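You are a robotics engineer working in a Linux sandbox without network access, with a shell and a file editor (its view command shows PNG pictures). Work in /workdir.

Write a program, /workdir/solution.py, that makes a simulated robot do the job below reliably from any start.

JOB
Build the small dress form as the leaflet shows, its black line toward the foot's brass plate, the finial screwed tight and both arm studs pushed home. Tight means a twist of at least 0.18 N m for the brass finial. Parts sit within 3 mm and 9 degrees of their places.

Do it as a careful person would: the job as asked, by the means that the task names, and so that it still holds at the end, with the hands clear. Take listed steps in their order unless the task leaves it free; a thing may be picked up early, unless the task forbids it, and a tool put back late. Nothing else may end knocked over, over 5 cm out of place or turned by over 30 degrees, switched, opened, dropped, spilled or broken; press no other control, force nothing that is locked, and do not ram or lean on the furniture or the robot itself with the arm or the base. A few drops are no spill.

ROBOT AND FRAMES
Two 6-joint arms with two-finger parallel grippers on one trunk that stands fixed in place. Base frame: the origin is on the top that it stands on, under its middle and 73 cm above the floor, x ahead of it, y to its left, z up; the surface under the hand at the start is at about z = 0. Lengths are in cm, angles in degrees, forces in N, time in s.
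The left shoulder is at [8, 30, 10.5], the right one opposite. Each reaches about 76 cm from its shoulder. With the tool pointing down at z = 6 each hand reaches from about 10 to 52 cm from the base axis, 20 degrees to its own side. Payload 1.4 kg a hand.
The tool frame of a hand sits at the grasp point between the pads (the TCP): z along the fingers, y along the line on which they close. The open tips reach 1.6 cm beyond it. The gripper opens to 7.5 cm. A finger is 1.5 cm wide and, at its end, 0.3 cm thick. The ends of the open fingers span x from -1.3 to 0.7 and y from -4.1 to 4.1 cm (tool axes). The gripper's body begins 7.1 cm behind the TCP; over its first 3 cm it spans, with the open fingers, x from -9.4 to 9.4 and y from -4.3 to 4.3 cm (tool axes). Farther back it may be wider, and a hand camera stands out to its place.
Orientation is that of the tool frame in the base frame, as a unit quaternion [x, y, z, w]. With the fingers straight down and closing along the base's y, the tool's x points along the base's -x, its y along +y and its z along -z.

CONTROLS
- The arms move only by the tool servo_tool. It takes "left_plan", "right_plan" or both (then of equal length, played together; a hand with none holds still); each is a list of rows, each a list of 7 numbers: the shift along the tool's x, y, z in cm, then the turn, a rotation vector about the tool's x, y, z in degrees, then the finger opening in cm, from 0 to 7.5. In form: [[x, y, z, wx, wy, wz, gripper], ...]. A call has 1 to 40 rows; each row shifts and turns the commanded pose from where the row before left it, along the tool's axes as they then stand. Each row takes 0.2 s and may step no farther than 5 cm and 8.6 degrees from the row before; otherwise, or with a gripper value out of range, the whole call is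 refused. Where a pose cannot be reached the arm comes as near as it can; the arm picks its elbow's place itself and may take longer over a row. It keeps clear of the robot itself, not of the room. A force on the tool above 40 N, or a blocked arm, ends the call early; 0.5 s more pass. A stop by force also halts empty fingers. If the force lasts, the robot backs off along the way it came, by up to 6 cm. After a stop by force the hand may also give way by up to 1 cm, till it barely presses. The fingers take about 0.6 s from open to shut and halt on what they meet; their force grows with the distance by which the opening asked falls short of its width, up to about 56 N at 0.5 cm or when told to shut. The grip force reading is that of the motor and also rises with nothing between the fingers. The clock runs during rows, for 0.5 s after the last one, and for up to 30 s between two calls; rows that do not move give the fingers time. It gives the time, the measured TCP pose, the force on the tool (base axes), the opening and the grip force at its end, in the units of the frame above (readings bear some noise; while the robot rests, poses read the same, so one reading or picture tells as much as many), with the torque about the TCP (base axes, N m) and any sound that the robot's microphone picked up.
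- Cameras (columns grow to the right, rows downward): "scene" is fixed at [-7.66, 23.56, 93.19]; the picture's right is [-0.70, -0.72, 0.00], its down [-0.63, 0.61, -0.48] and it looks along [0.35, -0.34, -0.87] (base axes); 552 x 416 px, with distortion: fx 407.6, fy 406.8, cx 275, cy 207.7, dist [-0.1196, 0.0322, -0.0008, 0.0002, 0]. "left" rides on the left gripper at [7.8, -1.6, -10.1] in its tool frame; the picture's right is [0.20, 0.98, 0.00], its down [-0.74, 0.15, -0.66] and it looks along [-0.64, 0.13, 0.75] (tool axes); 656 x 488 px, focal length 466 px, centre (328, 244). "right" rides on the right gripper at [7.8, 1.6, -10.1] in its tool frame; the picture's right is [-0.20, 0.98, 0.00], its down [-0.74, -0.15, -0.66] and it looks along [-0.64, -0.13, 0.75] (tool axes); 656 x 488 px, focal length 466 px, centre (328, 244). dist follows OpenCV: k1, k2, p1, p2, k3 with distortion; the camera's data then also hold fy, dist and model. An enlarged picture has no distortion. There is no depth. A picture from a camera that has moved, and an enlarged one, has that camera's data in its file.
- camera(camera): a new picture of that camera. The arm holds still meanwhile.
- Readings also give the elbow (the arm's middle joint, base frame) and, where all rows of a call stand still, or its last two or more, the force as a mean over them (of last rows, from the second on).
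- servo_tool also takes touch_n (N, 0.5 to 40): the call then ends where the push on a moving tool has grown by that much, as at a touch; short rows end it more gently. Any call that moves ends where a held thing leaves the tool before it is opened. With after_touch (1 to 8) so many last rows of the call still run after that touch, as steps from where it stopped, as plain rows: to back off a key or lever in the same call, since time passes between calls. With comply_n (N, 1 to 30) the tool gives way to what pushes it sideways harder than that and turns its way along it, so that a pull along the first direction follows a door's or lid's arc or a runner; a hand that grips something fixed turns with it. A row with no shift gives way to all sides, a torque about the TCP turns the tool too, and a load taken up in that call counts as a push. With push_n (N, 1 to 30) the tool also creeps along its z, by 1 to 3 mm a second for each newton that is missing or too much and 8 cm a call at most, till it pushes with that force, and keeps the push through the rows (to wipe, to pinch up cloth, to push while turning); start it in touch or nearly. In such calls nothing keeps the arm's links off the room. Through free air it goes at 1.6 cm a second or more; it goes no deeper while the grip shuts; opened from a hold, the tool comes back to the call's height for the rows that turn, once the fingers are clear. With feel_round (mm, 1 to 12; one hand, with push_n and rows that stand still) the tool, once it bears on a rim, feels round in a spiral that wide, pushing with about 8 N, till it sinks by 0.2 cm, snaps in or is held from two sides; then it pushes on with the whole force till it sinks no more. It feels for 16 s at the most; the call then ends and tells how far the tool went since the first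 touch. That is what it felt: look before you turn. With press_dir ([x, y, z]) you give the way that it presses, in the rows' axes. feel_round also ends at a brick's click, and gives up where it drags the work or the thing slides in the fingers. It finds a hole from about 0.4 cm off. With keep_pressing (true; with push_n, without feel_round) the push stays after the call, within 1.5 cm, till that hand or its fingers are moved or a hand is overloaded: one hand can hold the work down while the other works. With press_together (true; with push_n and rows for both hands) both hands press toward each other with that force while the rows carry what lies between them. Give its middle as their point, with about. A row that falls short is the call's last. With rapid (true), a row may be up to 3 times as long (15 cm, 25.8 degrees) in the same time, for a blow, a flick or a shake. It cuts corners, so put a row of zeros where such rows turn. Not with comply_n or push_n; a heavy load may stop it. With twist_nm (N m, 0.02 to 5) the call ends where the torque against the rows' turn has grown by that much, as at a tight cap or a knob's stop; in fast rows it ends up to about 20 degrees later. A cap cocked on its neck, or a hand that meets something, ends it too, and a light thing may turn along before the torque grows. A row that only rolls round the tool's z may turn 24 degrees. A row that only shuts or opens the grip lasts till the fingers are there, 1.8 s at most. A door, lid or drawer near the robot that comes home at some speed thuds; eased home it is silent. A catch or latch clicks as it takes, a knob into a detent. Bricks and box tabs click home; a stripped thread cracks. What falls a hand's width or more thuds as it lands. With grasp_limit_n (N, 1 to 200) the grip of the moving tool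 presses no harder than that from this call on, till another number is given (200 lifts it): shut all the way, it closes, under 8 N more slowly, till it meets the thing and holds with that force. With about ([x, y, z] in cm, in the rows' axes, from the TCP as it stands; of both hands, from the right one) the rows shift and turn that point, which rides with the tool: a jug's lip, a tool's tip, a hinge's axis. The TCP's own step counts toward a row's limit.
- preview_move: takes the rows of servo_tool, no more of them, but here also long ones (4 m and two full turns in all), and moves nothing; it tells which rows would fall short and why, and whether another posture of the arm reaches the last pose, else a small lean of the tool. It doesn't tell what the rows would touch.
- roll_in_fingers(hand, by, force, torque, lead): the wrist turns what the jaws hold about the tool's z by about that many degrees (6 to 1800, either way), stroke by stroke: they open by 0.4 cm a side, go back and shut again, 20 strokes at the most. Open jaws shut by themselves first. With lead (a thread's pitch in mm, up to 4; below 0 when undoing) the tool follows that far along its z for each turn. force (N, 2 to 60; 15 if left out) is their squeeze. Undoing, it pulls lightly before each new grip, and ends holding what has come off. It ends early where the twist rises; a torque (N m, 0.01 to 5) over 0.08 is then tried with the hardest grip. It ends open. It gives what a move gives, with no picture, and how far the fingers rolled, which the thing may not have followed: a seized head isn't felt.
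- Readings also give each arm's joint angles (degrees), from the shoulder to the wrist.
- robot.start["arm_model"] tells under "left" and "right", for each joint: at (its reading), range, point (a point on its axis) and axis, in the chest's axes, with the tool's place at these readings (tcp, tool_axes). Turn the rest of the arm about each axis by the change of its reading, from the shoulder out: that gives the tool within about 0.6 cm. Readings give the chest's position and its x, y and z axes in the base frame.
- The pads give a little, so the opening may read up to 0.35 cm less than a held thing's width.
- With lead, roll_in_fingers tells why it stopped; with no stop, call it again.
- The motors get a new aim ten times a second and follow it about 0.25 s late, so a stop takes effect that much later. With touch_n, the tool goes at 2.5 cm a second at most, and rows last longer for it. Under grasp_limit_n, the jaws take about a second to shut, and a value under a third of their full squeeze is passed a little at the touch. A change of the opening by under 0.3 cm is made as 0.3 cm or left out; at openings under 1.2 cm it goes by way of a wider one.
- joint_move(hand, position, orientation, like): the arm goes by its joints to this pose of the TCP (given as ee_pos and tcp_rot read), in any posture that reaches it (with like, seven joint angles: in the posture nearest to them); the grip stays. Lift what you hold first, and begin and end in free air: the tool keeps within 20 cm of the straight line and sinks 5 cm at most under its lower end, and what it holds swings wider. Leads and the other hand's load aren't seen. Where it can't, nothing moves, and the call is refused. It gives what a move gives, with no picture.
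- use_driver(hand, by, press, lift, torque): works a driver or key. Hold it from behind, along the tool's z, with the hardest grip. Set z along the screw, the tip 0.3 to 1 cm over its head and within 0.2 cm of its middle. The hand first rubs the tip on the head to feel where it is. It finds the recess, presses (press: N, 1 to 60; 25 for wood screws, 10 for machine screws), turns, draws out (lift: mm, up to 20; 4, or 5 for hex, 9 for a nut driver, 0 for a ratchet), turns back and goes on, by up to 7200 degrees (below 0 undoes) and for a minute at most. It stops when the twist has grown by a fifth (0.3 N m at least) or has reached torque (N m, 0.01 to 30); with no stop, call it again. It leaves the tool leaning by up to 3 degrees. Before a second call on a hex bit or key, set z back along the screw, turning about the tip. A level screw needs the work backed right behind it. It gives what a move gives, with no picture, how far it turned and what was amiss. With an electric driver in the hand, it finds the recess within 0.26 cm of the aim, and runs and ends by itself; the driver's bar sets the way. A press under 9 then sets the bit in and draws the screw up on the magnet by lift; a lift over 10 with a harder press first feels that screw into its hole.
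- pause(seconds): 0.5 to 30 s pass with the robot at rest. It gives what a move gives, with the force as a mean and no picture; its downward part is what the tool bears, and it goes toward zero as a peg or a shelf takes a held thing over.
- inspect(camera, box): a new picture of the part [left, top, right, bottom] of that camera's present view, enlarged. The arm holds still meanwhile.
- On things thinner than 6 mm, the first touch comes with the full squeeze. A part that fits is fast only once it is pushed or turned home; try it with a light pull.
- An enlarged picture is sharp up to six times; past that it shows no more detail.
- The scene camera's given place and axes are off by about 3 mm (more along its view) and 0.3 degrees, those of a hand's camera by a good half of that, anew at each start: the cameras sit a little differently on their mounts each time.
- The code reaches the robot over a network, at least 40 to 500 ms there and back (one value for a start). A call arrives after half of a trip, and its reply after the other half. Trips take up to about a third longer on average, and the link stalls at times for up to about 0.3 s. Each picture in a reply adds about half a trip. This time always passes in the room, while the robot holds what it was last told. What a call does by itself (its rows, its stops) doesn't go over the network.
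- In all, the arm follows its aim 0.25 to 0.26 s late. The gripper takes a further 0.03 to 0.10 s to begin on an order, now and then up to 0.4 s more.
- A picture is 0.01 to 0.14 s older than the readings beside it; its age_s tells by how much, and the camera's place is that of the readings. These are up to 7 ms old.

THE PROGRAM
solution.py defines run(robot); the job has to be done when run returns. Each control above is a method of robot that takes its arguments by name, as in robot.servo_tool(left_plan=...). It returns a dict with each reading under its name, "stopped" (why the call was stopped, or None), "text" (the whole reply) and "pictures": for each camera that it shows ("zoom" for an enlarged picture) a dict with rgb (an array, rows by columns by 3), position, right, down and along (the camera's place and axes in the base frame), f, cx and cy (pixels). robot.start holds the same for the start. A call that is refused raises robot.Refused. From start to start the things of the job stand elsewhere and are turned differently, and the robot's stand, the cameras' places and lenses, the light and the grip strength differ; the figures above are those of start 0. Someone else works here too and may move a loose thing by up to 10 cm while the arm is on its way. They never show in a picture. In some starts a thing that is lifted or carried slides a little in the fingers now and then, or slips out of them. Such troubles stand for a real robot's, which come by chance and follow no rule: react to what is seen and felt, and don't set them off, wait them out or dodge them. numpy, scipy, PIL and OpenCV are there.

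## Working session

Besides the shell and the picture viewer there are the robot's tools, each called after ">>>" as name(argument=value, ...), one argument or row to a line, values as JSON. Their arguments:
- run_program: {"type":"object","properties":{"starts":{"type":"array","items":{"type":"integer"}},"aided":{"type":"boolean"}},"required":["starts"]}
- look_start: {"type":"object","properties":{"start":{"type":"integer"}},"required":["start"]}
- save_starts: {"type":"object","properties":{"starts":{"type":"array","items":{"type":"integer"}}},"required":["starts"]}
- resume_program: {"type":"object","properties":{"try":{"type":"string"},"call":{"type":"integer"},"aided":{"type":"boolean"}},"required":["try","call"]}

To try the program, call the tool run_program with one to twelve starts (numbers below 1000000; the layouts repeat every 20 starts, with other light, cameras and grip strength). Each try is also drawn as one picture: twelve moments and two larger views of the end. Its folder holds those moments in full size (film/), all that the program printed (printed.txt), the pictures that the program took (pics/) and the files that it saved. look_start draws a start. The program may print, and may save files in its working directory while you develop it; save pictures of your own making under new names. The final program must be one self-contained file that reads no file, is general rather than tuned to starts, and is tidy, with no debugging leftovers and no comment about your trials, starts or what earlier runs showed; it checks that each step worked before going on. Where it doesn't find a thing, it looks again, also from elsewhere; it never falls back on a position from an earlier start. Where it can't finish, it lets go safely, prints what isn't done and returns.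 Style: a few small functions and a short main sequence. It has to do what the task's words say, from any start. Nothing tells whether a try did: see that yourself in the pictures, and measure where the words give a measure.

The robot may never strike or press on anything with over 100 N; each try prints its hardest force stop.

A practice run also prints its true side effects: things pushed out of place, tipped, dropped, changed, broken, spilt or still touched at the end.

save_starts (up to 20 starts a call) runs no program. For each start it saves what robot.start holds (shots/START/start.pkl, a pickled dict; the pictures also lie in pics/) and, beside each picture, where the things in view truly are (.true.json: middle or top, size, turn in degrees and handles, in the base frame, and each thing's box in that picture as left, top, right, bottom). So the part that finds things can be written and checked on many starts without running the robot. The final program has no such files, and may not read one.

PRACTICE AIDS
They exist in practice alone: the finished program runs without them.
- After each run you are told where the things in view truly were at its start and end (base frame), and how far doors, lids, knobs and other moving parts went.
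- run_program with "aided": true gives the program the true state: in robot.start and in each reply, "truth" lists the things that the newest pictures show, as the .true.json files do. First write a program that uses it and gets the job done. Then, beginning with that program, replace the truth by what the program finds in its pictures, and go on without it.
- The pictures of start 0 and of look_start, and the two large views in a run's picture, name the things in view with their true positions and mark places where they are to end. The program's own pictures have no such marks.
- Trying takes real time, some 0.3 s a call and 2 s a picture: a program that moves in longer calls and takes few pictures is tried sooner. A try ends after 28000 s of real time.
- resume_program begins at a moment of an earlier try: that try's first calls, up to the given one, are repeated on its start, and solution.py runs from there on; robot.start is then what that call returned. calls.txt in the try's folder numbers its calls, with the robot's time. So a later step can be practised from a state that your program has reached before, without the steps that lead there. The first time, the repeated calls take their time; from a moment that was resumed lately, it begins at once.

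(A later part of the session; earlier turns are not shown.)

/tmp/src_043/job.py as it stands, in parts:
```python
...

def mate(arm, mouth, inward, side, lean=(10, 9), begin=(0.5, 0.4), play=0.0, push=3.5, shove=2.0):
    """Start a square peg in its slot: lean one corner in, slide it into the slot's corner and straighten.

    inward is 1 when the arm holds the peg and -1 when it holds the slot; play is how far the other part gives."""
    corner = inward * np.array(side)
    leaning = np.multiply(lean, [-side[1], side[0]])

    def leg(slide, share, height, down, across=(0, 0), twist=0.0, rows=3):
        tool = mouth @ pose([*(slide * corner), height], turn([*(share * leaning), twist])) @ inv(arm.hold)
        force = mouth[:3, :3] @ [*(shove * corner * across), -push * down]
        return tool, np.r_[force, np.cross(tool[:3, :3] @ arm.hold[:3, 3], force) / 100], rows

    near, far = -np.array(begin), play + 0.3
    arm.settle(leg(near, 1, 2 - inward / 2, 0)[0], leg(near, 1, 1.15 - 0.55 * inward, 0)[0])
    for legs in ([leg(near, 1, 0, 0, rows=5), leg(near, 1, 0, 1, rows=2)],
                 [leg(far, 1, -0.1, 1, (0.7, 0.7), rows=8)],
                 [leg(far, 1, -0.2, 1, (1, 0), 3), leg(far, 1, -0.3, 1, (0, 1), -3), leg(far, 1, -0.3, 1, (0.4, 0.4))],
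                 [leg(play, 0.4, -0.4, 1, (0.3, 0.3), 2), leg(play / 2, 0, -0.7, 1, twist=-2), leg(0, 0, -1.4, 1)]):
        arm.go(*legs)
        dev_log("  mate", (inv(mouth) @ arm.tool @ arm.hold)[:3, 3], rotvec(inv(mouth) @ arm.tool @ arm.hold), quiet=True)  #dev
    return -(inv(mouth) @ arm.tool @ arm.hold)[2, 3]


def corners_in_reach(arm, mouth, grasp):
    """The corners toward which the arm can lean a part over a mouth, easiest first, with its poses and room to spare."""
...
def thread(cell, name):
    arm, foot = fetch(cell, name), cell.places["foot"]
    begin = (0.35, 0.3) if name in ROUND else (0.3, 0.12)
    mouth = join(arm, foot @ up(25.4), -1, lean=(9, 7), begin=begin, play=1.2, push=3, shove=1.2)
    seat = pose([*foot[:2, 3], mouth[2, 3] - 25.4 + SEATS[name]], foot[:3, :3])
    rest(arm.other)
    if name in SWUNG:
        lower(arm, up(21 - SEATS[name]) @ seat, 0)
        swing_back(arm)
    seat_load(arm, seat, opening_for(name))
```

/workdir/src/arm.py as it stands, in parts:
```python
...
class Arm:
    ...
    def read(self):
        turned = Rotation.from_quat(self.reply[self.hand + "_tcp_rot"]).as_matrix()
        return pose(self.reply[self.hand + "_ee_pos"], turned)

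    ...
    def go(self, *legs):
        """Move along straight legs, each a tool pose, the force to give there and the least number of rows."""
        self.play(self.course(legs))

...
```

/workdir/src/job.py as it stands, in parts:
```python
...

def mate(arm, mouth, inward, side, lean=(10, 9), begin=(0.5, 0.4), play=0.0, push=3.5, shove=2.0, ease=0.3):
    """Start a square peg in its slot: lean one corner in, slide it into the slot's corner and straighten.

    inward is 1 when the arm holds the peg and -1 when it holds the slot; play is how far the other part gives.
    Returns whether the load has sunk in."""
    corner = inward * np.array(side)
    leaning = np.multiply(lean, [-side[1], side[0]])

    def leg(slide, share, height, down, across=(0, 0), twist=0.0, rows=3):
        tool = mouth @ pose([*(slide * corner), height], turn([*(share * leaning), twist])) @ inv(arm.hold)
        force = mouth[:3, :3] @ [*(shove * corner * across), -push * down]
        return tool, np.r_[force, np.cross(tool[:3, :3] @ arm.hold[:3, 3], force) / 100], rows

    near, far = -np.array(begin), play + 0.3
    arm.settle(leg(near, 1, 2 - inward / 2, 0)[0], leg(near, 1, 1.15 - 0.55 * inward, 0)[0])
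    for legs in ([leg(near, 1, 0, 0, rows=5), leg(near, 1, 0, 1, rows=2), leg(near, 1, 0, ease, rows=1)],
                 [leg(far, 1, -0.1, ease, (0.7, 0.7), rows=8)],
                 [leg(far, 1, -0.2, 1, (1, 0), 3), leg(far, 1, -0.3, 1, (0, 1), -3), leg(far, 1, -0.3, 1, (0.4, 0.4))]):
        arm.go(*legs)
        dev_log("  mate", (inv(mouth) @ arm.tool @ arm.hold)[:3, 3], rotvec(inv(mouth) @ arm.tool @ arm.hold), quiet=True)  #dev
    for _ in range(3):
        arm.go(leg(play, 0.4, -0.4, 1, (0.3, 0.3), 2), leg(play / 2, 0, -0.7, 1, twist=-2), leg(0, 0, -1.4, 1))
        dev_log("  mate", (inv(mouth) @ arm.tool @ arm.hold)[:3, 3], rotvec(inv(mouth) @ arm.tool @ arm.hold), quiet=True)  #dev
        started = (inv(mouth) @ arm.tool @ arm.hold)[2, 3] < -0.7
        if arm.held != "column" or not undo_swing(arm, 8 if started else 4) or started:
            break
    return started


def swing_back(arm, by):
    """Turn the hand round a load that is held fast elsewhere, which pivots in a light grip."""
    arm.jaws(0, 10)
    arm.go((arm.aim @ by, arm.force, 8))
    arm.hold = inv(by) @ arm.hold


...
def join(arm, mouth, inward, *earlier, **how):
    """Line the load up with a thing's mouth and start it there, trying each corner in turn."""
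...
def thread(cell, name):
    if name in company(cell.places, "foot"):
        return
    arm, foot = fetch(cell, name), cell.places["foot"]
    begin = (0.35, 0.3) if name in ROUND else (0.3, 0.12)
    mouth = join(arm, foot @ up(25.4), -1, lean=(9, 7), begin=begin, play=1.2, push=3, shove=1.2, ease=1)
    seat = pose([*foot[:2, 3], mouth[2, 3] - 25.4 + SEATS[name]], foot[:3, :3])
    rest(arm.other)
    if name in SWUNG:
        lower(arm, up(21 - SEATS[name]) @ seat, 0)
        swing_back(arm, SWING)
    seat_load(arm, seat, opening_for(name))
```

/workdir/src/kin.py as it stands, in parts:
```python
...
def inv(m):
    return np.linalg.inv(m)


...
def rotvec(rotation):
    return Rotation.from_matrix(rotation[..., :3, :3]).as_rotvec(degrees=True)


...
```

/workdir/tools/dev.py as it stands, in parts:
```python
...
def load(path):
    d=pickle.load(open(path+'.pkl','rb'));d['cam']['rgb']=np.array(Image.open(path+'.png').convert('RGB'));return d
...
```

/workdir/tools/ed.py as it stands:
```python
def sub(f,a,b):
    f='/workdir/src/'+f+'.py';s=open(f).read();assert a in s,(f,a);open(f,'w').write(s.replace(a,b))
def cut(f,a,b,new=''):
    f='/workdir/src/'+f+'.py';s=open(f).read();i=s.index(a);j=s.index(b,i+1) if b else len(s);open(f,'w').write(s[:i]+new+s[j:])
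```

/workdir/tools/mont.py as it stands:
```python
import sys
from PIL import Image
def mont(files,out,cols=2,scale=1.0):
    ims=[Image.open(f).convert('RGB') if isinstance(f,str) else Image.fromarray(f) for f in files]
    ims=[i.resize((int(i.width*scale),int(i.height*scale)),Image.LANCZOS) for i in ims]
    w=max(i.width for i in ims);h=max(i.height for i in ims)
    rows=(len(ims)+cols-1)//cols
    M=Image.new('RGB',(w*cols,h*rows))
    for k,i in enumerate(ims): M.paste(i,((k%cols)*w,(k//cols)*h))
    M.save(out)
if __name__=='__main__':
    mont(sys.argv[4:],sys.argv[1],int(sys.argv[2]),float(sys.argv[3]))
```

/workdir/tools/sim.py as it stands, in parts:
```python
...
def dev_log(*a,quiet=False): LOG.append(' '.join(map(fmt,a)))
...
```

```bash
cd /workdir; grep -v "tri \|settle" runs/056_start191/log.txt | cut -c1-100 | head -90
```

```text
vantage left foot 3.61 [-91.24 -60.99 158.25  20.56 -18.5  -81.53]
VAR 0.30 2 [-1, 1] 2.50
  mate [ 0.72 -0.28 -0.07] [-9.73 -9.23 -0.25]
  mate [-0.32  0.68 -0.36] [-9.05 -8.65 -0.48]
  mate [-0.34  0.49 -0.59] [-9.61 -8.85 -0.71]
  mate [-0.17  0.34 -1.32] [ 0.45  0.28 -0.87]
swung column 3 True 0.49 [0.44]
RES 0.30 2 [-1, 1] True
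VAR 0.30 2 [-1, -1] 3.06
  mate [0.55 0.31 0.  ] [ 9.69 -9.09  0.2 ]
  mate [-0.61 -0.29 -0.03] [ 9.87 -8.41  0.29]
  mate [-0.66 -0.5  -0.1 ] [ 9.47 -8.4   0.04]
  mate [-0.66 -0.47 -0.38] [-0.84  1.58  0.38]
swung column 9 True 0.53 [0.33]
  mate [-0.77 -0.44 -0.3 ] [-0.69  2.06  0.65]
swung column 9 True 0.49 [0.32]
  mate [-0.82 -0.44 -0.32] [-0.89  2.13  0.47]
swung column 12 True 0.49 [0.29]
RES 0.30 2 [-1, -1] False
swung column 6 False 0.65 [0.52]
VAR 0 2 [-1, 1] 3.14
  mate [ 0.52 -0.46 -0.01] [-10.2   -9.05   0.46]
  mate [-0.82  1.06 -0.05] [-8.5  -7.57 -0.24]
  mate [-0.66  1.05 -0.1 ] [-8.5  -7.64 -0.42]
  mate [-0.62  0.77 -0.44] [ 1.41  1.71 -0.73]
swung column 3 True 0.48 [0.41]
RES 0 2 [-1, 1] False
VAR 0 2 [-1, -1] 3.04
  mate [0.32 0.37 0.13] [10.15 -8.69  0.03]
  mate [-0.83 -0.91  0.05] [ 9.02 -7.64  0.9 ]
  mate [-0.85 -1.12 -0.1 ] [ 8.95 -7.88  0.69]
  mate [-0.72 -1.   -0.44] [-1.42  1.74  1.43]
swung column 6 True 0.49 [0.35]
  mate [-0.6  -0.94 -0.46] [-1.23  1.58  1.05]
swung column 6 True 0.49 [0.35]
  mate [-0.61 -0.85 -0.48] [-1.1   1.45  1.25]
swung column 6 True 0.49 [0.35]
RES 0 2 [-1, -1] False
VAR 0.30 1.20 [-1, 1] 3.08
  mate [ 0.69 -0.56 -0.06] [-10.23  -9.66   0.32]
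  mate [-0.09  0.19 -0.24] [-10.28  -9.27   0.27]
  mate [-0.2   0.28 -0.36] [-10.02  -9.17  -0.07]
  mate [-0.59  0.27 -0.62] [ 0.64  1.49 -0.13]
swung column 15 True 0.49 [0.25]
  mate [-0.64  0.29 -0.7 ] [ 0.53  1.17 -0.23]
swung column 15 True 0.48 [0.26]
  mate [-0.41  0.32 -0.68] [ 0.82  0.7  -0.35]
swung column 12 True 0.45 [0.29]
RES 0.30 1.20 [-1, 1] False
VAR 0.30 1.20 [-1, -1] 2.83
  mate [ 0.4   0.41 -0.02] [ 9.66 -9.09  0.49]
  mate [-0.54 -0.23 -0.14] [10.01 -8.64  0.57]
  mate [-0.55 -0.29 -0.25] [10.08 -8.81 -0.02]
  mate [-0.64 -0.31 -0.51] [-0.18  1.67  1.11]
swung column 18 True 0.49 [0.28]
  mate [-0.52 -0.14 -0.62] [-0.21  1.54  0.74]
swung column 27 True 0.51 [0.25]
  mate [ 1.45 -0.4  -3.02] [-0.78 -3.64  0.38]
swung column 33 True 0.43 [0.23]
RES 0.30 1.20 [-1, -1] True
swung column 30 False 0.67 [0.37]
VAR 0 1.20 [-1, -1] 2.66
T the right arm cannot reach along that line
T the right arm cannot reach along that line
T the right arm cannot reach along that line
T the right arm cannot reach along that line
```

```bash
cd /workdir && python3 - <<'E'
import cv2,numpy as np,glob
fs=sorted(glob.glob('runs/056_start191/pics/*_left.png'))
print([f[-12:-9] for f in fs])
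ims=[]
for f in fs[:20]:
    a=cv2.imread(f)[::-1,::-1][300:420,240:400]
    a=cv2.resize(a,None,fx=2.3,fy=2.3,interpolation=cv2.INTER_CUBIC);a=(255*(a/255.)**.7).astype(np.uint8)
    cv2.putText(a,f[-12:-9],(4,22),0,0.7,(0,255,255),2);ims.append(a)
while len(ims)%5: ims.append(ims[0]*0)
cv2.imwrite('v/a.png',np.vstack([np.hstack(ims[i:i+5]) for i in range(0,len(ims),5)]))
E
```

```text
['250', '271', '275', '292', '303', '313', '324', '343', '347', '364', '374', '385', '395', '412', '422', '433', '443', '464', '474', '485', '495']
```

View /workdir/v/a.png

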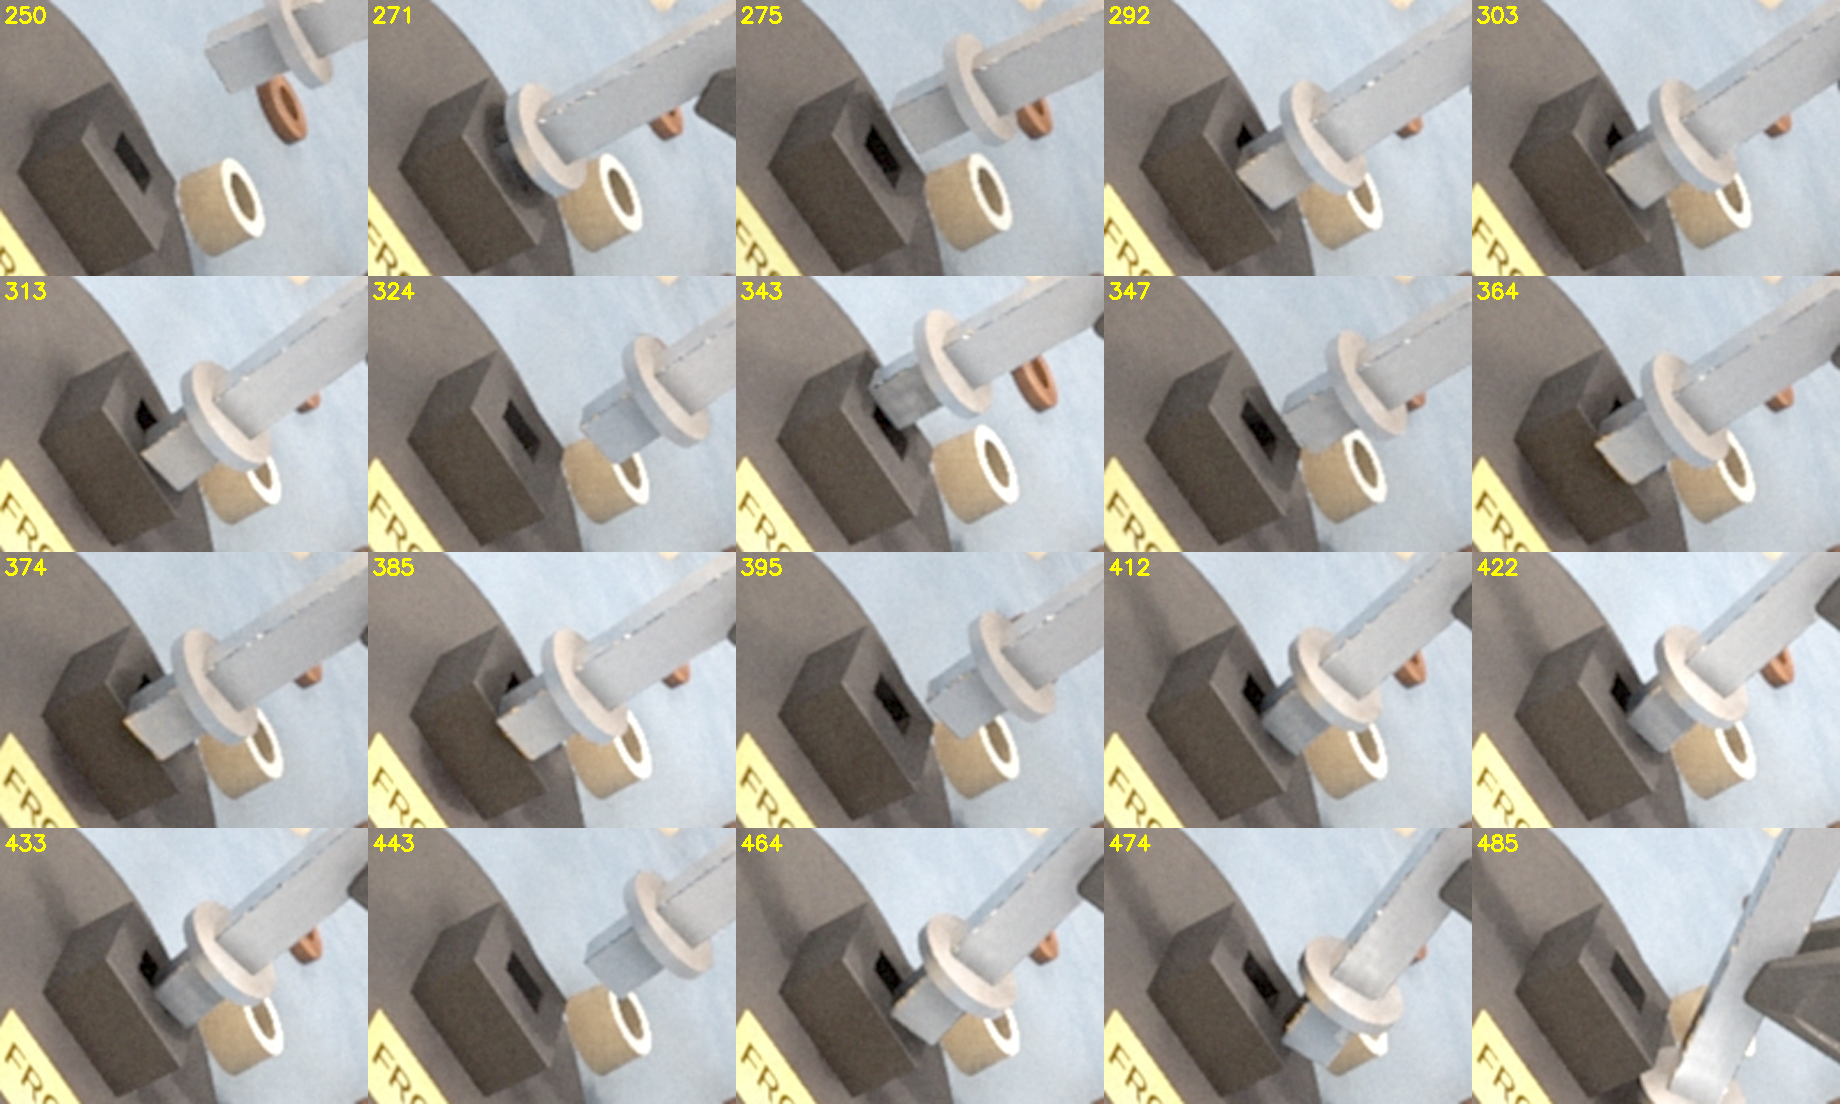

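```bash
cd /workdir && sed -n 1,75p src/plan.py; cat > /tmp/g.py <<'E'
import glob,re,pickle,numpy as np,sys
np.set_printoptions(precision=2,suppress=True,linewidth=200)
for d in sorted(glob.glob('runs/05[134]_start*')):
    try: ck=pickle.load(open(d+'/ck_took_column.pkl','rb'))
    except Exception as e: continue
    a=[a for a in ck['arms'] if a['held']=='column'][0]
    G=np.linalg.inv(a['hold']); z=G[:3,2]; h=np.r_[z[:2]/np.linalg.norm(z[:2]),0]
    L=open(d+'/log.txt').read().split('\n')
    i=[k for k,l in enumerate(L) if l.startswith('CK took column')][0]
    loc=[l for l in L[:i] if l.startswith('locate') and 'column' in l][-2:]
    hold=[l for l in L[:i] if l.startswith('hold') and 'column' in l][-1]
    j=[k for k,l in enumerate(L) if l.startswith(('joined','TROUBLE')) and k>i][0]
    sw=[l.split()[2] for l in L[i:j] if l.startswith('swung')]
    print(d[5:].replace('start',''),'tilt %.0f h %.1f depth %.2f'%(np.degrees(np.arccos(-z[2])),G[2,3],G[:3,3]@h),'head',h[:2].round(0),sw,' '.join(hold.split()[3:6]),'|',[' '.join(l.split()[3:5]) for l in loc])
E
python3 /tmp/g.py
```

```text
# ---------------------------------------------------------------- choosing grips and spots

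GRIP_HEIGHTS = {"foot": 3.4, "stem": 2.6, "finial": 2.4, "hip": 2.2, "bust": 2.1, "rib": 2.2, "hem plate": 1.72,
                "neck plate": 1.72}
PIN = 1.6
# A stud as it lies: the origin under its head, x along its pin and z up.
LYING = pose([0, 0, PIN], np.array([[0, 0, -1], [0, -1, 0], [-1, 0, 0]]))


def grasp_of(name, heading, tilt, lean=0, behind=0.0, height=None):
    """A tool pose in a thing's frame, with the pads across its middle or some way behind that."""
    height = height or GRIP_HEIGHTS.get(name, 1.9) + (BLOCKS[name][0][3] + 1) * abs(np.sin(np.radians(lean)))
    back = rot(2, heading)[:, 0] * (behind + np.sin(np.radians(tilt)))
    return tool_pose([0, BLOCKS[name][0][1], height] - back, heading, tilt, lean)


def stud_grasp(heading, tilt):
    """A grasp of a lying stud's head with the fingers kept behind its underside."""
    tool = tool_pose([0, 0, 0], heading, tilt)
    outline = apply(tool, np.vstack([np.linspace((0.63, 0, 1.5), (0.74, 0, -1.35)),
                                     np.linspace((-0.45, 0, 1.5), (-2.72, 0, -1.35))]))
    height = -apply(tool, [0.1, 0, 1.5])[0, 2] - 0.1 - 0.6 * np.cos(np.radians(tilt))
    ahead = outline[outline[:, 2] + height < 1.3, 0].max()
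    return LYING @ pose([-ahead - 0.3, 0, height]) @ tool


def stud_grips(arm, heading, tilt, cost):
    """A grasp of a stud, rolled more or less about its axis."""
    return [Grip(arm, pose(rotation=rot(2, roll)) @ stud_grasp(heading, tilt), 4.5, cost + abs(roll) / 100)
            for roll in range(-45, 46, 15)]


def headings_of(name):
    return range(0, 360, 30 if name in ROUND else 180 if name in SLICES else 90)


def symmetries(name):
    step = 360 if name in (*LINED, *STUDS) else 15 if name in ROUND else 180
    return pose(rotation=rot(2, np.arange(0, 360, step)))


def opening_for(name):
    return 6.0 if name == "foot" else min(2 * BLOCKS[name][0][3] + 2.5, 7.5)


def table_grips(cell, name):
    if toppled(name, cell.places[name]):
        frame = inv(resting(name, (0, 0, 0), 0, pitch_for(name, cell.places[name])))
        return [Grip(arm, frame @ grasp_of(name, heading, tilt, height=height), opening_for(name) + 0.5, 1 + heading % 180 / 90)
                for arm in cell.arms for heading in (0, 90, 180, 270)
                for tilt, height in ((0, 1.9), (20, 1.8), (35, 1.7), (46, 1.65), (-25, 1.8))]
    if name in STUDS:
        slants = (0, 56), (0, 45), (0, 30), (180, -15), (180, 0)
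        by_its_ends = [backed(LYING @ tool_pose([0.2, 0, 0], heading, tilt), 0.9) for heading in (90, -90) for tilt in (0, 20, 40)]
        return [grip for arm in cell.arms for slant in slants for grip in stud_grips(arm, *slant, 1)] + [
            Grip(arm, grasp, 4.5, 2.5) for arm in cell.arms for grasp in by_its_ends]
    if name == "holder":
        return [Grip(arm, pose([0, y, 0]) @ grasp_of(name, heading, tilt, height=height), opening, 1 + abs(tilt) / 100)
                for y, height, opening, headings in ((3, 2.9, 5.5, (0, 90, 180, 270)), (-3.8, 4.2, 4.2, (90, 270)))
                for arm in cell.arms for heading in headings for tilt in (0, 20, 40, -25)]
    slants = [(tilt, 0) for tilt in (0, 20, 40, 47, -25)]
    if name in (*LINED, "finial"):
        slants += [(tilt, lean) for tilt in (0, 35) for lean in (-8, 8)]
    return [Grip(arm, grasp_of(name, heading, tilt, lean), opening_for(name), 1 + abs(tilt) / 100 + abs(lean) / 6)
            for arm in cell.arms for heading in headings_of(name) for tilt, lean in slants]


def strain(arm, tools, opening, skip, least=0.3):
    """How awkward each row of tool poses is; infinite where one is out of reach or meets something."""
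    q, reach = arm.joints(tools)
    reach, room = reach.min(1), np.zeros(len(tools))
    good = reach > 4
    if good.any():
051_54 tilt 57 h 5.1 depth -1.15 head [ 1. -0.] [] 0.73 0.31 0.96 | []
051_58 tilt 59 h 7.5 depth -1.33 head [ 1. -0.] [] 0.67 0.31 0.94 | []
051_63 tilt 58 h 4.9 depth -0.77 head [-1.  0.] ['6'] 0.62 0.31 0.95 | []
051_71 tilt 57 h 4.8 depth -1.46 head [1. 0.] ['6'] 0.65 0.32 0.95 | []
051_75 tilt 58 h 7.3 depth -0.97 head [ 1. -0.] [] 0.61 0.35 0.95 | []
051_76 tilt 58 h 7.6 depth -0.94 head [1. 0.] [] 0.71 0.30 0.94 | []
051_77 tilt 57 h 5.1 depth -1.12 head [-1. -0.] [] 0.67 0.32 0.95 | []
051_81 tilt 58 h 5.0 depth -1.17 head [1. 0.] ['6'] 0.66 0.32 0.94 | []
051_84 tilt 59 h 7.8 depth -0.77 head [ 0. -1.] ['6'] 0.64 0.26 1.32 | []
051_85 tilt 58 h 5.0 depth -1.40 head [-1.  0.] [] 0.60 0.32 0.94 | []
051_90 tilt 60 h 7.7 depth -0.44 head [1. 0.] [] 0.60 0.28 0.95 | []
053_160 tilt 58 h 5.2 depth -1.35 head [0. 1.] [] 0.65 0.36 1.35 | []
053_162 tilt 58 h 7.8 depth -0.99 head [-0.  1.] ['6'] 0.62 0.30 1.33 | []
053_163 tilt 57 h 5.1 depth -1.21 head [-1. -0.] [] 0.71 0.31 0.96 | []
053_166 tilt 57 h 4.7 depth -1.59 head [-1. -0.] ['6'] 0.58 0.31 0.93 | []
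053_167 tilt 58 h 5.1 depth -1.39 head [-1.  0.] ['6'] 0.58 0.31 0.95 | []
053_168 tilt 58 h 5.2 depth -1.45 head [-0.  1.] [] 0.63 0.35 1.33 | []
053_169 tilt 59 h 5.0 depth -0.98 head [ 0. -1.] [] 0.59 0.35 1.34 | []
053_170 tilt 58 h 7.4 depth -0.85 head [1. 0.] [] 0.66 0.26 0.92 | []
053_172 tilt 58 h 5.1 depth -1.16 head [1. 0.] ['6'] 0.62 0.31 0.93 | []
053_173 tilt 57 h 4.7 depth -1.22 head [ 1. -0.] [] 0.65 0.30 0.96 | []
053_174 tilt 58 h 5.2 depth -1.29 head [0. 1.] ['6'] 0.63 0.34 1.34 | []
053_179 tilt 58 h 5.1 depth -1.16 head [-1.  0.] ['6'] 0.60 0.36 0.94 | []
054_181 tilt 58 h 4.9 depth -0.79 head [1. 0.] ['6'] 0.64 0.32 0.96 | []
054_184 tilt 58 h 5.0 depth -1.37 head [0. 1.] [] 0.66 0.35 1.34 | []
054_185 tilt 59 h 7.2 depth -0.34 head [-1.  0.] [] 0.57 0.30 0.94 | []
054_186 tilt 57 h 5.1 depth -1.08 head [1. 0.] ['6'] 0.63 0.31 0.93 | []
054_187 tilt 57 h 4.7 depth -1.36 head [-1. -0.] ['6'] 0.59 0.31 0.92 | []
054_190 tilt 59 h 7.5 depth -1.34 head [1. 0.] [] 0.68 0.25 0.93 | []
054_191 tilt 58 h 7.2 depth -1.60 head [-1. -0.] ['12', '12'] 0.71 0.32 0.92 | []
054_192 tilt 58 h 5.2 depth -1.13 head [-1. -0.] [] 0.64 0.32 0.95 | []
054_195 tilt 58 h 7.4 depth -0.94 head [ 1. -0.] [] 0.66 0.30 0.94 | []
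054_196 tilt 58 h 7.4 depth -0.89 head [1. 0.] ['12'] 0.71 0.28 0.94 | []
054_197 tilt 58 h 5.1 depth -1.64 head [-1.  0.] [] 0.62 0.32 0.93 | []
054_198 tilt 57 h 4.9 depth -1.37 head [ 1. -0.] ['6'] 0.62 0.33 0.93 | []
```

```bash
cd /workdir && for s in 191 197 185; do grep -B12 "CK took column" runs/054_start$s/log.txt | cut -c1-130; echo; done; grep -B12 "CK took column" runs/053_start166/log.txt | cut -c1-130
```

```text
   settle 0.11 0.15
at [-0.   -0.06 -0.09] [ 0.12 -0.03 -0.09] [ 0.42  0.7  -0.44 -0.75  0.64  0.31]
shut column 0.92
vantage left holder 4.26 [-22.75  12.46 113.25  11.15  38.89  44.31]
locate 9 holder 0.52 0.89 [-0.11 -0.16 -0.  ] [-0.82  0.91  5.77]
locate 10 holder 0.56 0.91 [ 0.35  0.54 -0.02] [-0.81  0.95 -0.8 ]
drawn column left 1.28 moved -0.02
locate 11 holder 0.57 0.94 [0.03 0.04 0.  ] [-0.75  0.97 -0.11]
drawn column left 2.69 moved -0.02
locate 12 holder 0.57 0.94 [ 0.02 -0.02  0.02] [-0.76  0.97  0.03]
drawn column left 4.07 moved 0.00
hold 13 column 0.71 0.32 0.92 [0.15 0.77 0.03] [-0.52 -0.05 -1.8 ]
CK took column 206 339.70

   settle 0.03 0.41
at [-0.02 -0.    0.02] [ 0.41 -0.05 -0.02] [ 0.63 -0.98  0.86 -1.29  0.46  1.33]
shut column 0.93
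vantage left holder 4.23 [-50.68  36.1   85.28  15.07  29.46  55.84]
locate 6 holder 0.57 0.85 [-0.2 -0.2  0.3] [-0.56 -0.02  1.91]
locate 7 holder 0.57 0.89 [0.06 0.12 0.01] [-0.62 -0.09 -0.48]
drawn column left 1.14 moved 0.01
locate 8 holder 0.58 0.90 [ 0.05  0.01 -0.01] [-0.56 -0.06 -0.13]
drawn column left 2.56 moved -0.00
locate 9 holder 0.59 0.92 [-0.  0. -0.] [-0.53 -0.04 -0.03]
drawn column left 3.83 moved -0.00
hold 10 column 0.62 0.32 0.93 [ 0.41  0.77 -0.21] [-0.43 -0.35  0.19]
CK took column 177 291.40

   settle 0.45 0.44
   settle 0.18 0.46
   settle 0.14 0.15
at [ 0.02 -0.05  0.13] [ 0.13  0.07 -0.04] [-0.16  0.69 -0.8  -0.36 -0.07 -0.37]
shut column 0.94
vantage right holder 4.23 [-19.01 -18.14 140.72  41.52 -50.3  -66.68]
locate 6 holder 0.61 0.80 [-0.28  1.25 -0.05] [ 0.28  1.06 -4.17]
locate 7 holder 0.63 0.82 [ 0.21 -0.59 -0.01] [0.39 1.21 0.98]
drawn column right 1.43 moved -0.01
locate 8 holder 0.66 0.85 [-0.02  0.07 -0.  ] [0.41 1.24 0.44]
drawn column right 3.17 moved -0.02
hold 9 column 0.57 0.30 0.94 [-0.06  0.34  0.16] [0.61 0.21 0.21]
CK took column 184 342.00

   settle 0.10 0.19
at [ 0.05 -0.09  0.01] [ 0.08 -0.12  0.12] [ 0.12  0.17  0.65 -0.56  0.51  0.39]
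shut column 0.93
vantage left holder 4.11 [-49.22   0.85 130.1    0.45  20.56  27.77]
locate 6 holder 0.50 0.83 [-0.13 -0.03  0.15] [-0.75  1.02  2.07]
locate 7 holder 0.57 0.86 [ 0.01  0.03 -0.02] [-0.89  0.54  0.61]
drawn column left 1.06 moved -0.02
locate 8 holder 0.60 0.92 [ 0.07 -0.   -0.  ] [-0.96  0.51  0.12]
drawn column left 2.52 moved -0.03
locate 9 holder 0.59 0.93 [0.01 0.   0.01] [-0.97  0.51  0.01]
drawn column left 3.54 moved -0.02
hold 10 column 0.58 0.31 0.93 [ 0.12  0.77 -0.13] [ 0.5   0.33 -0.37]
CK took column 189 301.20
```

```bash
cd /workdir && for s in 191 197 185; do grep -B24 "CK took column" runs/054_start$s/log.txt | grep locate | head -3| cut -c1-130; done; python3 tools/mont.py v/a.png 3 0.9 runs/054_start191/f007.jpg runs/054_start191/f008.jpg runs/054_start191/f013.jpg runs/054_start197/f004.jpg runs/054_start197/f005.jpg runs/054_start197/f010.jpg
```

```text
locate 6 foot 0.64 0.62 [0.19 0.01 0.36] [-0.41  0.6  -0.09]
locate 7 holder 0.53 0.65 [ 0.03  0.39 -0.07] [ 0.34  0.31 -0.16]
locate 8 holder 0.48 0.34 [ 0.06 -0.78  0.08] [ 0.04  0.26 -6.16]
locate 3 foot 0.64 0.70 [ 0.2  -0.13  0.08] [-0.01  0.78 -0.66]
locate 4 holder 0.54 0.64 [ 0.11  0.03 -0.  ] [ 0.47  1.01 -0.46]
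locate 5 holder 0.37 0.55 [ 0.02 -0.23  0.12] [ 0.32  0.51 -6.32]
locate 1 foot 0.71 0.75 [-0.02  0.01 -0.02] [ 0.24  1.16 -0.32]
locate 3 foot 0.67 0.73 [-0.07  0.14  0.04] [0.61 0.65 0.09]
locate 4 holder 0.52 0.66 [ 0.19 -0.28  0.05] [-0.17  0.75  0.32]
```

View /workdir/v/a.png

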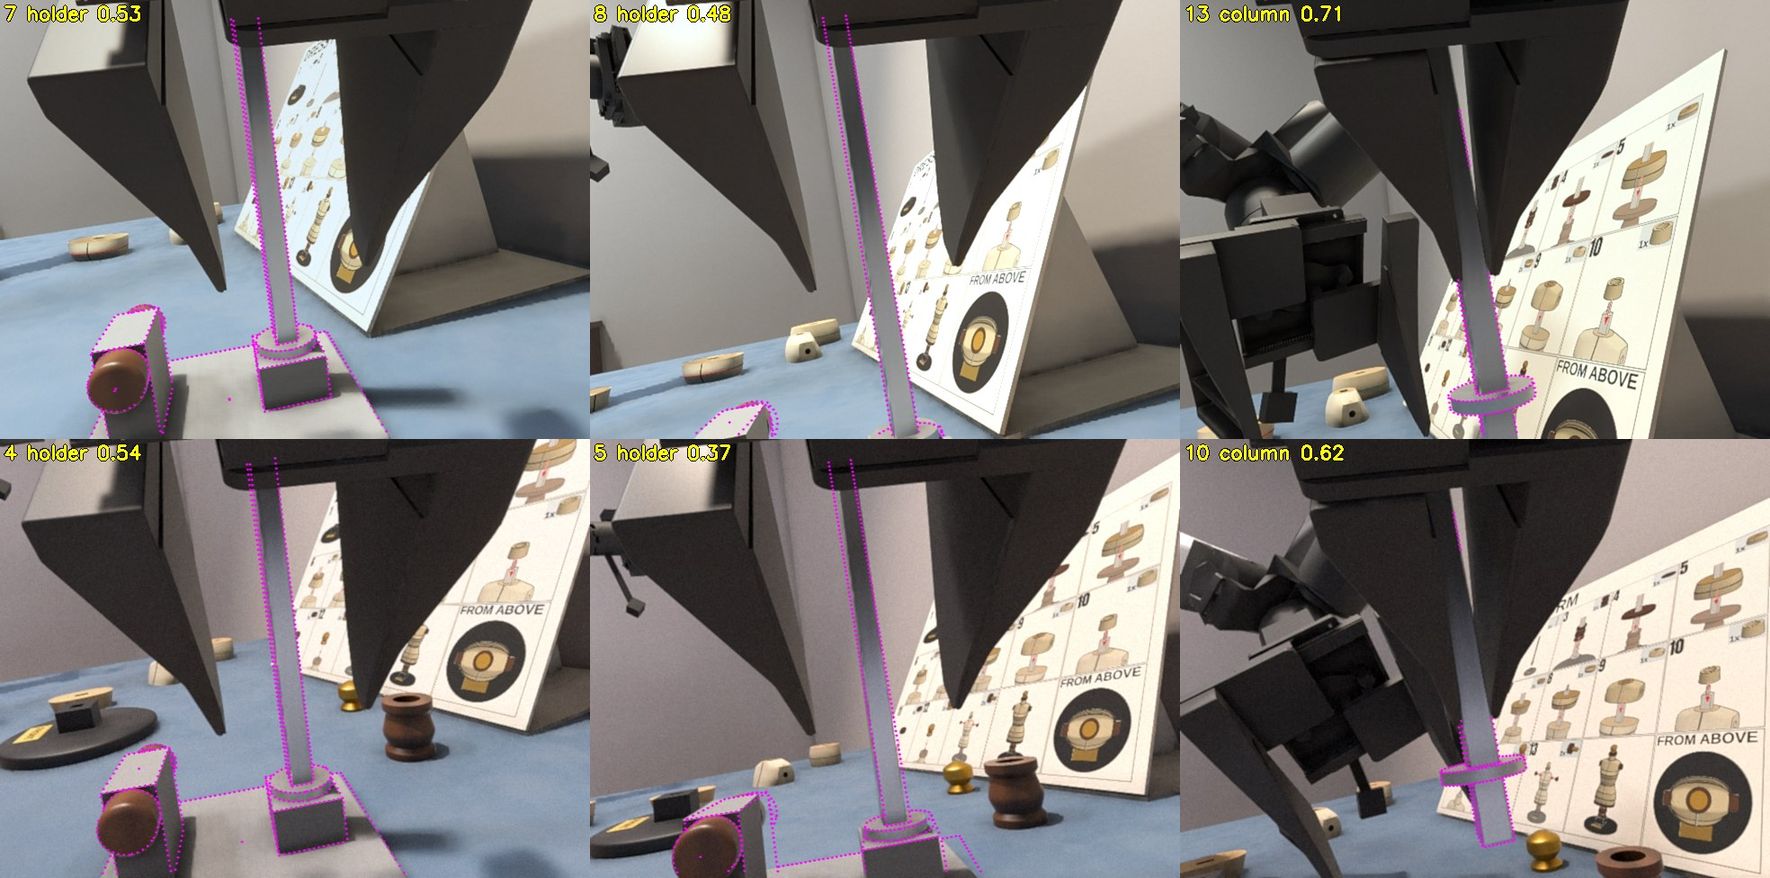

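```bash
cd /workdir && python3 - <<'E'
exec(open('tools/ed.py').read())
sub('job','play=0.0, push=3.5, shove=2.0, ease=0.3):','play=0.0, push=3.5, shove=2.0):')
sub('job',''', leg(near, 1, 0, ease, rows=1)],
                 [leg(far, 1, -0.1, ease, (0.7, 0.7), rows=8)],''','''],
                 [leg(far, 1, -0.1, 1, (0.7, 0.7), rows=8)],''')
sub('job','push=3, shove=1.2, ease=1)','push=3, shove=1.2)')
cut('job','''                 [leg(far, 1, -0.2, 1, (1, 0), 3)''','def swing_back','''                 [leg(far, 1, -0.2, 1, (1, 0), 3), leg(far, 1, -0.3, 1, (0, 1), -3), leg(far, 1, -0.3, 1, (0.4, 0.4))],
                 [leg(play, 0.4, -0.4, 1, (0.3, 0.3), 2), leg(play / 2, 0, -0.7, 1, twist=-2), leg(0, 0, -1.4, 1)]):
        arm.go(*legs)
        dev_log("  mate", (inv(mouth) @ arm.tool @ arm.hold)[:3, 3], rotvec(inv(mouth) @ arm.tool @ arm.hold), quiet=True)  #dev
    return (inv(mouth) @ arm.tool @ arm.hold)[2, 3] < -0.7


''')
E
grep -n "def sub\|def cut" -A8 tools/ed.py; sed -n 8,62p src/job.py; sed -n 75,234p src/plan.py
```

```text
1:def sub(f,a,b):
2-    f='/workdir/src/'+f+'.py';s=open(f).read();assert a in s,(f,a);open(f,'w').write(s.replace(a,b))
3:def cut(f,a,b,new=''):
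4-    f='/workdir/src/'+f+'.py';s=open(f).read();i=s.index(a);j=s.index(b,i+1) if b else len(s);open(f,'w').write(s[:i]+new+s[j:])


def mate(arm, mouth, inward, side, lean=(10, 9), begin=(0.5, 0.4), play=0.0, push=3.5, shove=2.0):
    """Start a square peg in its slot: lean one corner in, slide it into the slot's corner and straighten.

    inward is 1 when the arm holds the peg and -1 when it holds the slot; play is how far the other part gives.
    Returns whether the load has sunk in."""
    corner = inward * np.array(side)
    leaning = np.multiply(lean, [-side[1], side[0]])

    def leg(slide, share, height, down, across=(0, 0), twist=0.0, rows=3):
        tool = mouth @ pose([*(slide * corner), height], turn([*(share * leaning), twist])) @ inv(arm.hold)
        force = mouth[:3, :3] @ [*(shove * corner * across), -push * down]
        return tool, np.r_[force, np.cross(tool[:3, :3] @ arm.hold[:3, 3], force) / 100], rows

    near, far = -np.array(begin), play + 0.3
    arm.settle(leg(near, 1, 2 - inward / 2, 0)[0], leg(near, 1, 1.15 - 0.55 * inward, 0)[0])
    for legs in ([leg(near, 1, 0, 0, rows=5), leg(near, 1, 0, 1, rows=2)],
                 [leg(far, 1, -0.1, 1, (0.7, 0.7), rows=8)],
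                 [leg(far, 1, -0.2, 1, (1, 0), 3), leg(far, 1, -0.3, 1, (0, 1), -3), leg(far, 1, -0.3, 1, (0.4, 0.4))],
                 [leg(play, 0.4, -0.4, 1, (0.3, 0.3), 2), leg(play / 2, 0, -0.7, 1, twist=-2), leg(0, 0, -1.4, 1)]):
        arm.go(*legs)
        dev_log("  mate", (inv(mouth) @ arm.tool @ arm.hold)[:3, 3], rotvec(inv(mouth) @ arm.tool @ arm.hold), quiet=True)  #dev
    return (inv(mouth) @ arm.tool @ arm.hold)[2, 3] < -0.7


def swing_back(arm, by):
    """Turn the hand round a load that is held fast elsewhere, which pivots in a light grip."""
    arm.jaws(0, 10)
    arm.go((arm.aim @ by, arm.force, 8))
    arm.hold = inv(by) @ arm.hold


def undo_swing(arm, least):
    """Make good how far a load that stands on its end has swung between the pads; returns whether it had."""
    hold = arm.hold
    look_at_load(arm, arm.other.look())
    by, arm.hold = arm.hold @ inv(hold), hold
    if gap(by, np.eye(4))[1] < least:
        return False
    arm.hold = by @ hold
    swing_back(arm, by)
    arm.jaws(0)
    return True


def corners_in_reach(arm, mouth, grasp):
    """The corners toward which the arm can lean a part over a mouth, easiest first, with its poses and room to spare."""
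    sides = np.array([(1, 1), (-1, -1), (1, -1), (-1, 1)])
    leaning = mouth @ pose([0, 0, 1], turn(11 * np.c_[-sides[:, 1], sides[:, 0], np.zeros(4)])) @ grasp
    q, reach = arm.joints(leaning)
    room = arm.room(q, 1.0, ("column", *company(arm.places, "foot")), low=True, alone=True)
    reach = np.where(room > 0.3, reach, reach.clip(max=0))
    order = np.argsort(-reach)[:max((reach > 6).sum(), 1)]
    return sides[order], [mouth @ up(2) @ grasp, *leaning[order]], reach.max()
    if good.any():
        room[good] = arm.room(q[good].reshape(-1, 6), opening, skip, low=True, alone=True).reshape(good.sum(), -1).min(1)
    return np.where(room > least, (1 - reach / 15).clip(0) + (1 - reach / 90) / 10 + (1 - room / 1.5).clip(0), np.inf)


def moving_with(name):
    return (name, *STUDS) if name == "holder" else (name,)


def grip_cost(grip, name, places, skip=()):
    tools = places @ grip.grasp
    stages = np.stack([tools, backed(tools, 3), backed(tools), up(6) @ tools], 1)
    tips = apply(tools, [(0, -grip.opening / 2, 1.5), (0, grip.opening / 2, 1.5)])[..., 2].min(-1)
    return np.where(tips > 0, grip.cost, np.inf) + strain(grip.arm, stages, grip.opening, skip or moving_with(name))


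def putting_cost(grip, name, places):
    return grip_cost(grip._replace(grasp=unrolled(name, grip.grasp)), name, places)


def taking_costs(cell, name, places):
    return np.min([grip_cost(grip, name, places) for grip in table_grips(cell, name)], 0)


def taking_cost(cell, name):
    return taking_costs(cell, name, cell.places[name][None])[0]


def on_top(cell, points, margin=3):
    """Whether points lie well inside the part of the table that the things themselves stood on."""
    return np.array([cv2.pointPolygonTest(cell.top, tuple(point[:2]), True) > margin for point in points])


def free_spots(cell, name, pitch, count=250):
    spots = np.c_[RANDOM.uniform((12, -50), (50, 50), (4000, 2)), np.zeros(4000)]
    spots = spots[on_top(cell, spots, 9 if name in (*STUDS, "holder") else 3)]
    girth = np.hypot(*MESHES[name].edges[:, 0, :2].T).max()
    spots = spots[free_space(cell.places, spots, moving_with(name)) > max(girth, 2.5) + 1.5][:count]
    return resting(name, spots, RANDOM.uniform(0, 360, len(spots)), pitch)


def next_move(cell, name, spots, ends):
    """The grip and spot that begin the easiest way over the table to a spot with a low end cost.

    The first spot is where the thing stands; None means that it had best stay there."""
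    grips = table_grips(cell, name)
    costs = np.array([np.r_[grip_cost(grip, name, spots[:1]), putting_cost(grip, name, spots[1:])] for grip in grips]) / 2
    remaining = ends
    for _ in range(4):
        onward = (costs + remaining)[:, 1:]
        remaining = np.minimum(ends, (costs + onward.min(1, keepdims=True)).min(0))
    if np.isinf(remaining[0]):
        raise OutOfReach(f"no way to take the {name}")
    best = (costs[:, 0] + onward.min(1)).argmin()
    dev_log("move", name, grips[best].arm.hand, grips[best].cost, remaining[0], ends[0], spots[1 + onward[best].argmin()][:2, 3], quiet=True)  #dev
    return (grips[best], spots[1 + onward[best].argmin()]) if remaining[0] < ends[0] else None


def best_drag(cell, name):
    """The easiest way to slide a thing to where it can be taken: its cost, the arm, its pose and the shift."""
    place, (_, _, length, _, _, _, _), top = cell.places[name], BLOCKS[name][0], BLOCKS[name][-1][6]
    shifts = np.array([far * rot(2, way)[:, 0] for far in (5, 9, 13, 18) for way in range(0, 360, 15)])
    path = place[:3, 3] + shifts[:, None] * np.linspace(0, 1, 10)[:, None]
    clear = free_space(cell.places, path, (name,))
    shifts = shifts[(clear.min(1) > min(clear[0, 0] - 0.2, length + 0.5)) & on_top(cell, path[:, -1])]
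    best = np.inf, None, None, None
    if len(shifts):
        ends = taking_costs(cell, name, pose(shifts) @ place) + np.linalg.norm(shifts, axis=1) / 40
        heading, tilt = np.mgrid[0:360:15, -30:51:10].reshape(2, -1)
        tools = backed(tool_pose(place[:3, 3] + [0, 0, top - 0.2], heading, tilt), 1.6)
        for shift, end in zip(shifts[ends.argsort()[:6]], np.sort(ends)):
            for arm in cell.arms:
                stages = np.stack([backed(tools), tools, pose(shift / 2) @ tools, pose(shift) @ backed(tools, 0.1)], 1)
                costs = end + strain(arm, stages, 0, (name,)) + np.abs(tilt) / 60
                best = min(best, (costs.min(), arm, tools[costs.argmin()], shift), key=lambda option: option[0])
    return best


def drag(cell, name):
    """Slide a thing out of an awkward corner with shut fingertips in its hole; returns whether that was done."""
    upright_with_hole = name in LOOSE[:-1] and pitch_of(cell.places[name]) < 45
    awkward = taking_cost(cell, name) if upright_with_hole else 0
    cost, arm, tool, shift = best_drag(cell, name) if awkward > 2.6 else (np.inf,) * 4
    if not cost < awkward + 0.5:
        return False
    dev_log("drag", name, arm.hand, awkward, cost, shift, quiet=True)  #dev
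    before = cell.places[name]
    rest(arm.other)
    arm.jaws(0)
    arm.travel(backed(tool))
    locate(arm, name)
    tool = pose((cell.places[name] - before)[:3, 3]) @ tool
    arm.settle(backed(tool, 3), up(0.7) @ tool, 0.18)
    arm.go((tool, 0, 3), (tool, (0, 0, -3), 3), (pose(shift) @ tool, (0, 0, -3), 24))
    cell.places[name] = pose((arm.tool - tool)[:3, 3] * [1, 1, 0]) @ cell.places[name]
    arm.go((up(1) @ arm.aim, 0, 5), (up(1) @ backed(arm.aim, 5), 0, 5))
    locate(arm, name)
    return True


def bring(cell, name, end_cost, targets=()):
    """Hand a thing over the table until its place has a low end cost."""
    for _ in range(7):
        place = cell.places[name]
        spots = np.array([place, *targets, *free_spots(cell, name, pitch_for(name, place))])
        ends = end_cost(spots)
        if ends[0] < ends.min() + 1:
            return
        if not drag(cell, name):
            move = next_move(cell, name, spots, ends)
            if move is None:
                return
            take(move[0], name)
            set_down(*move)
    raise Trouble(f"the {name} does not get to a good place")


def present(cell, name, grips):
    """Move the holder if a part in it cannot be taken where it stands."""
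    def costs(spots, skip):
        places = [spots @ RACKED[name] @ by for by in symmetries(name)]
        return np.min([grip_cost(grip, name, at, skip) for grip in grips for at in places], 0)

    def end_cost(spots):
        if costs(spots[:1], (name,))[0] < np.inf:
            return np.zeros(len(spots))
        return np.r_[np.inf, costs(spots[1:], ("holder", *RACKED)) + gap(spots[0], spots[1:])[0] / 20]

    bring(cell, "holder", end_cost)


def look_over(cell, name):
    """See from close by, across its axis, which way up a fallen thing has come to rest."""
    place = cell.places[name]
    steep = 5 * (1 - abs(place[2, 2]))
    arm = vantage(cell.arms, name, middle_of(name, place),
                  lambda sights: 4 * np.abs(sights @ place[:3, 2]) + steep * (1 + sights[:, 2]))
    if arm:
        view = arm.look()
        fits = [identify(view, cell.places, name, MESHES[name], middle_of(name, place), pitch) for pitch in PITCHES[name]]
        found = max(fits, key=lambda found: found.score - 0.025 * toppled(name, found.pose))
        dev_fit(view, name, found)  #dev
        dev_log("look over", NF[0], name, np.array([f.score for f in fits]), truly(cell, name) if RAW else "", quiet=True)  #dev
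        if found.score < 0.44:
            raise Lost(name)
        cell.places[name] = perch(cell.places, name, middle_of(name, found.pose)) @ settled(name, found.pose)
    return pitch_of(cell.places[name])


def stand_up(cell, name):
    """Turn a fallen thing over, most of a quarter turn at a time; it tips the rest of the way by itself."""
    for _ in range(5):
        pitch = look_over(cell, name)
        if not toppled(name, cell.places[name]):
            return cell.fallen.discard(name)
        if name in LINED:
            break
        leaning = [spot for by in (68, 78) for spot in free_spots(cell, name, pitch - by, 300)]
        bring(cell, name, lambda spots: np.where(pitch_of(spots) < pitch - 60, pitch_of(spots) / 30, np.inf), leaning)
    raise Trouble(f"the {name} has fallen over and cannot be stood up")
```

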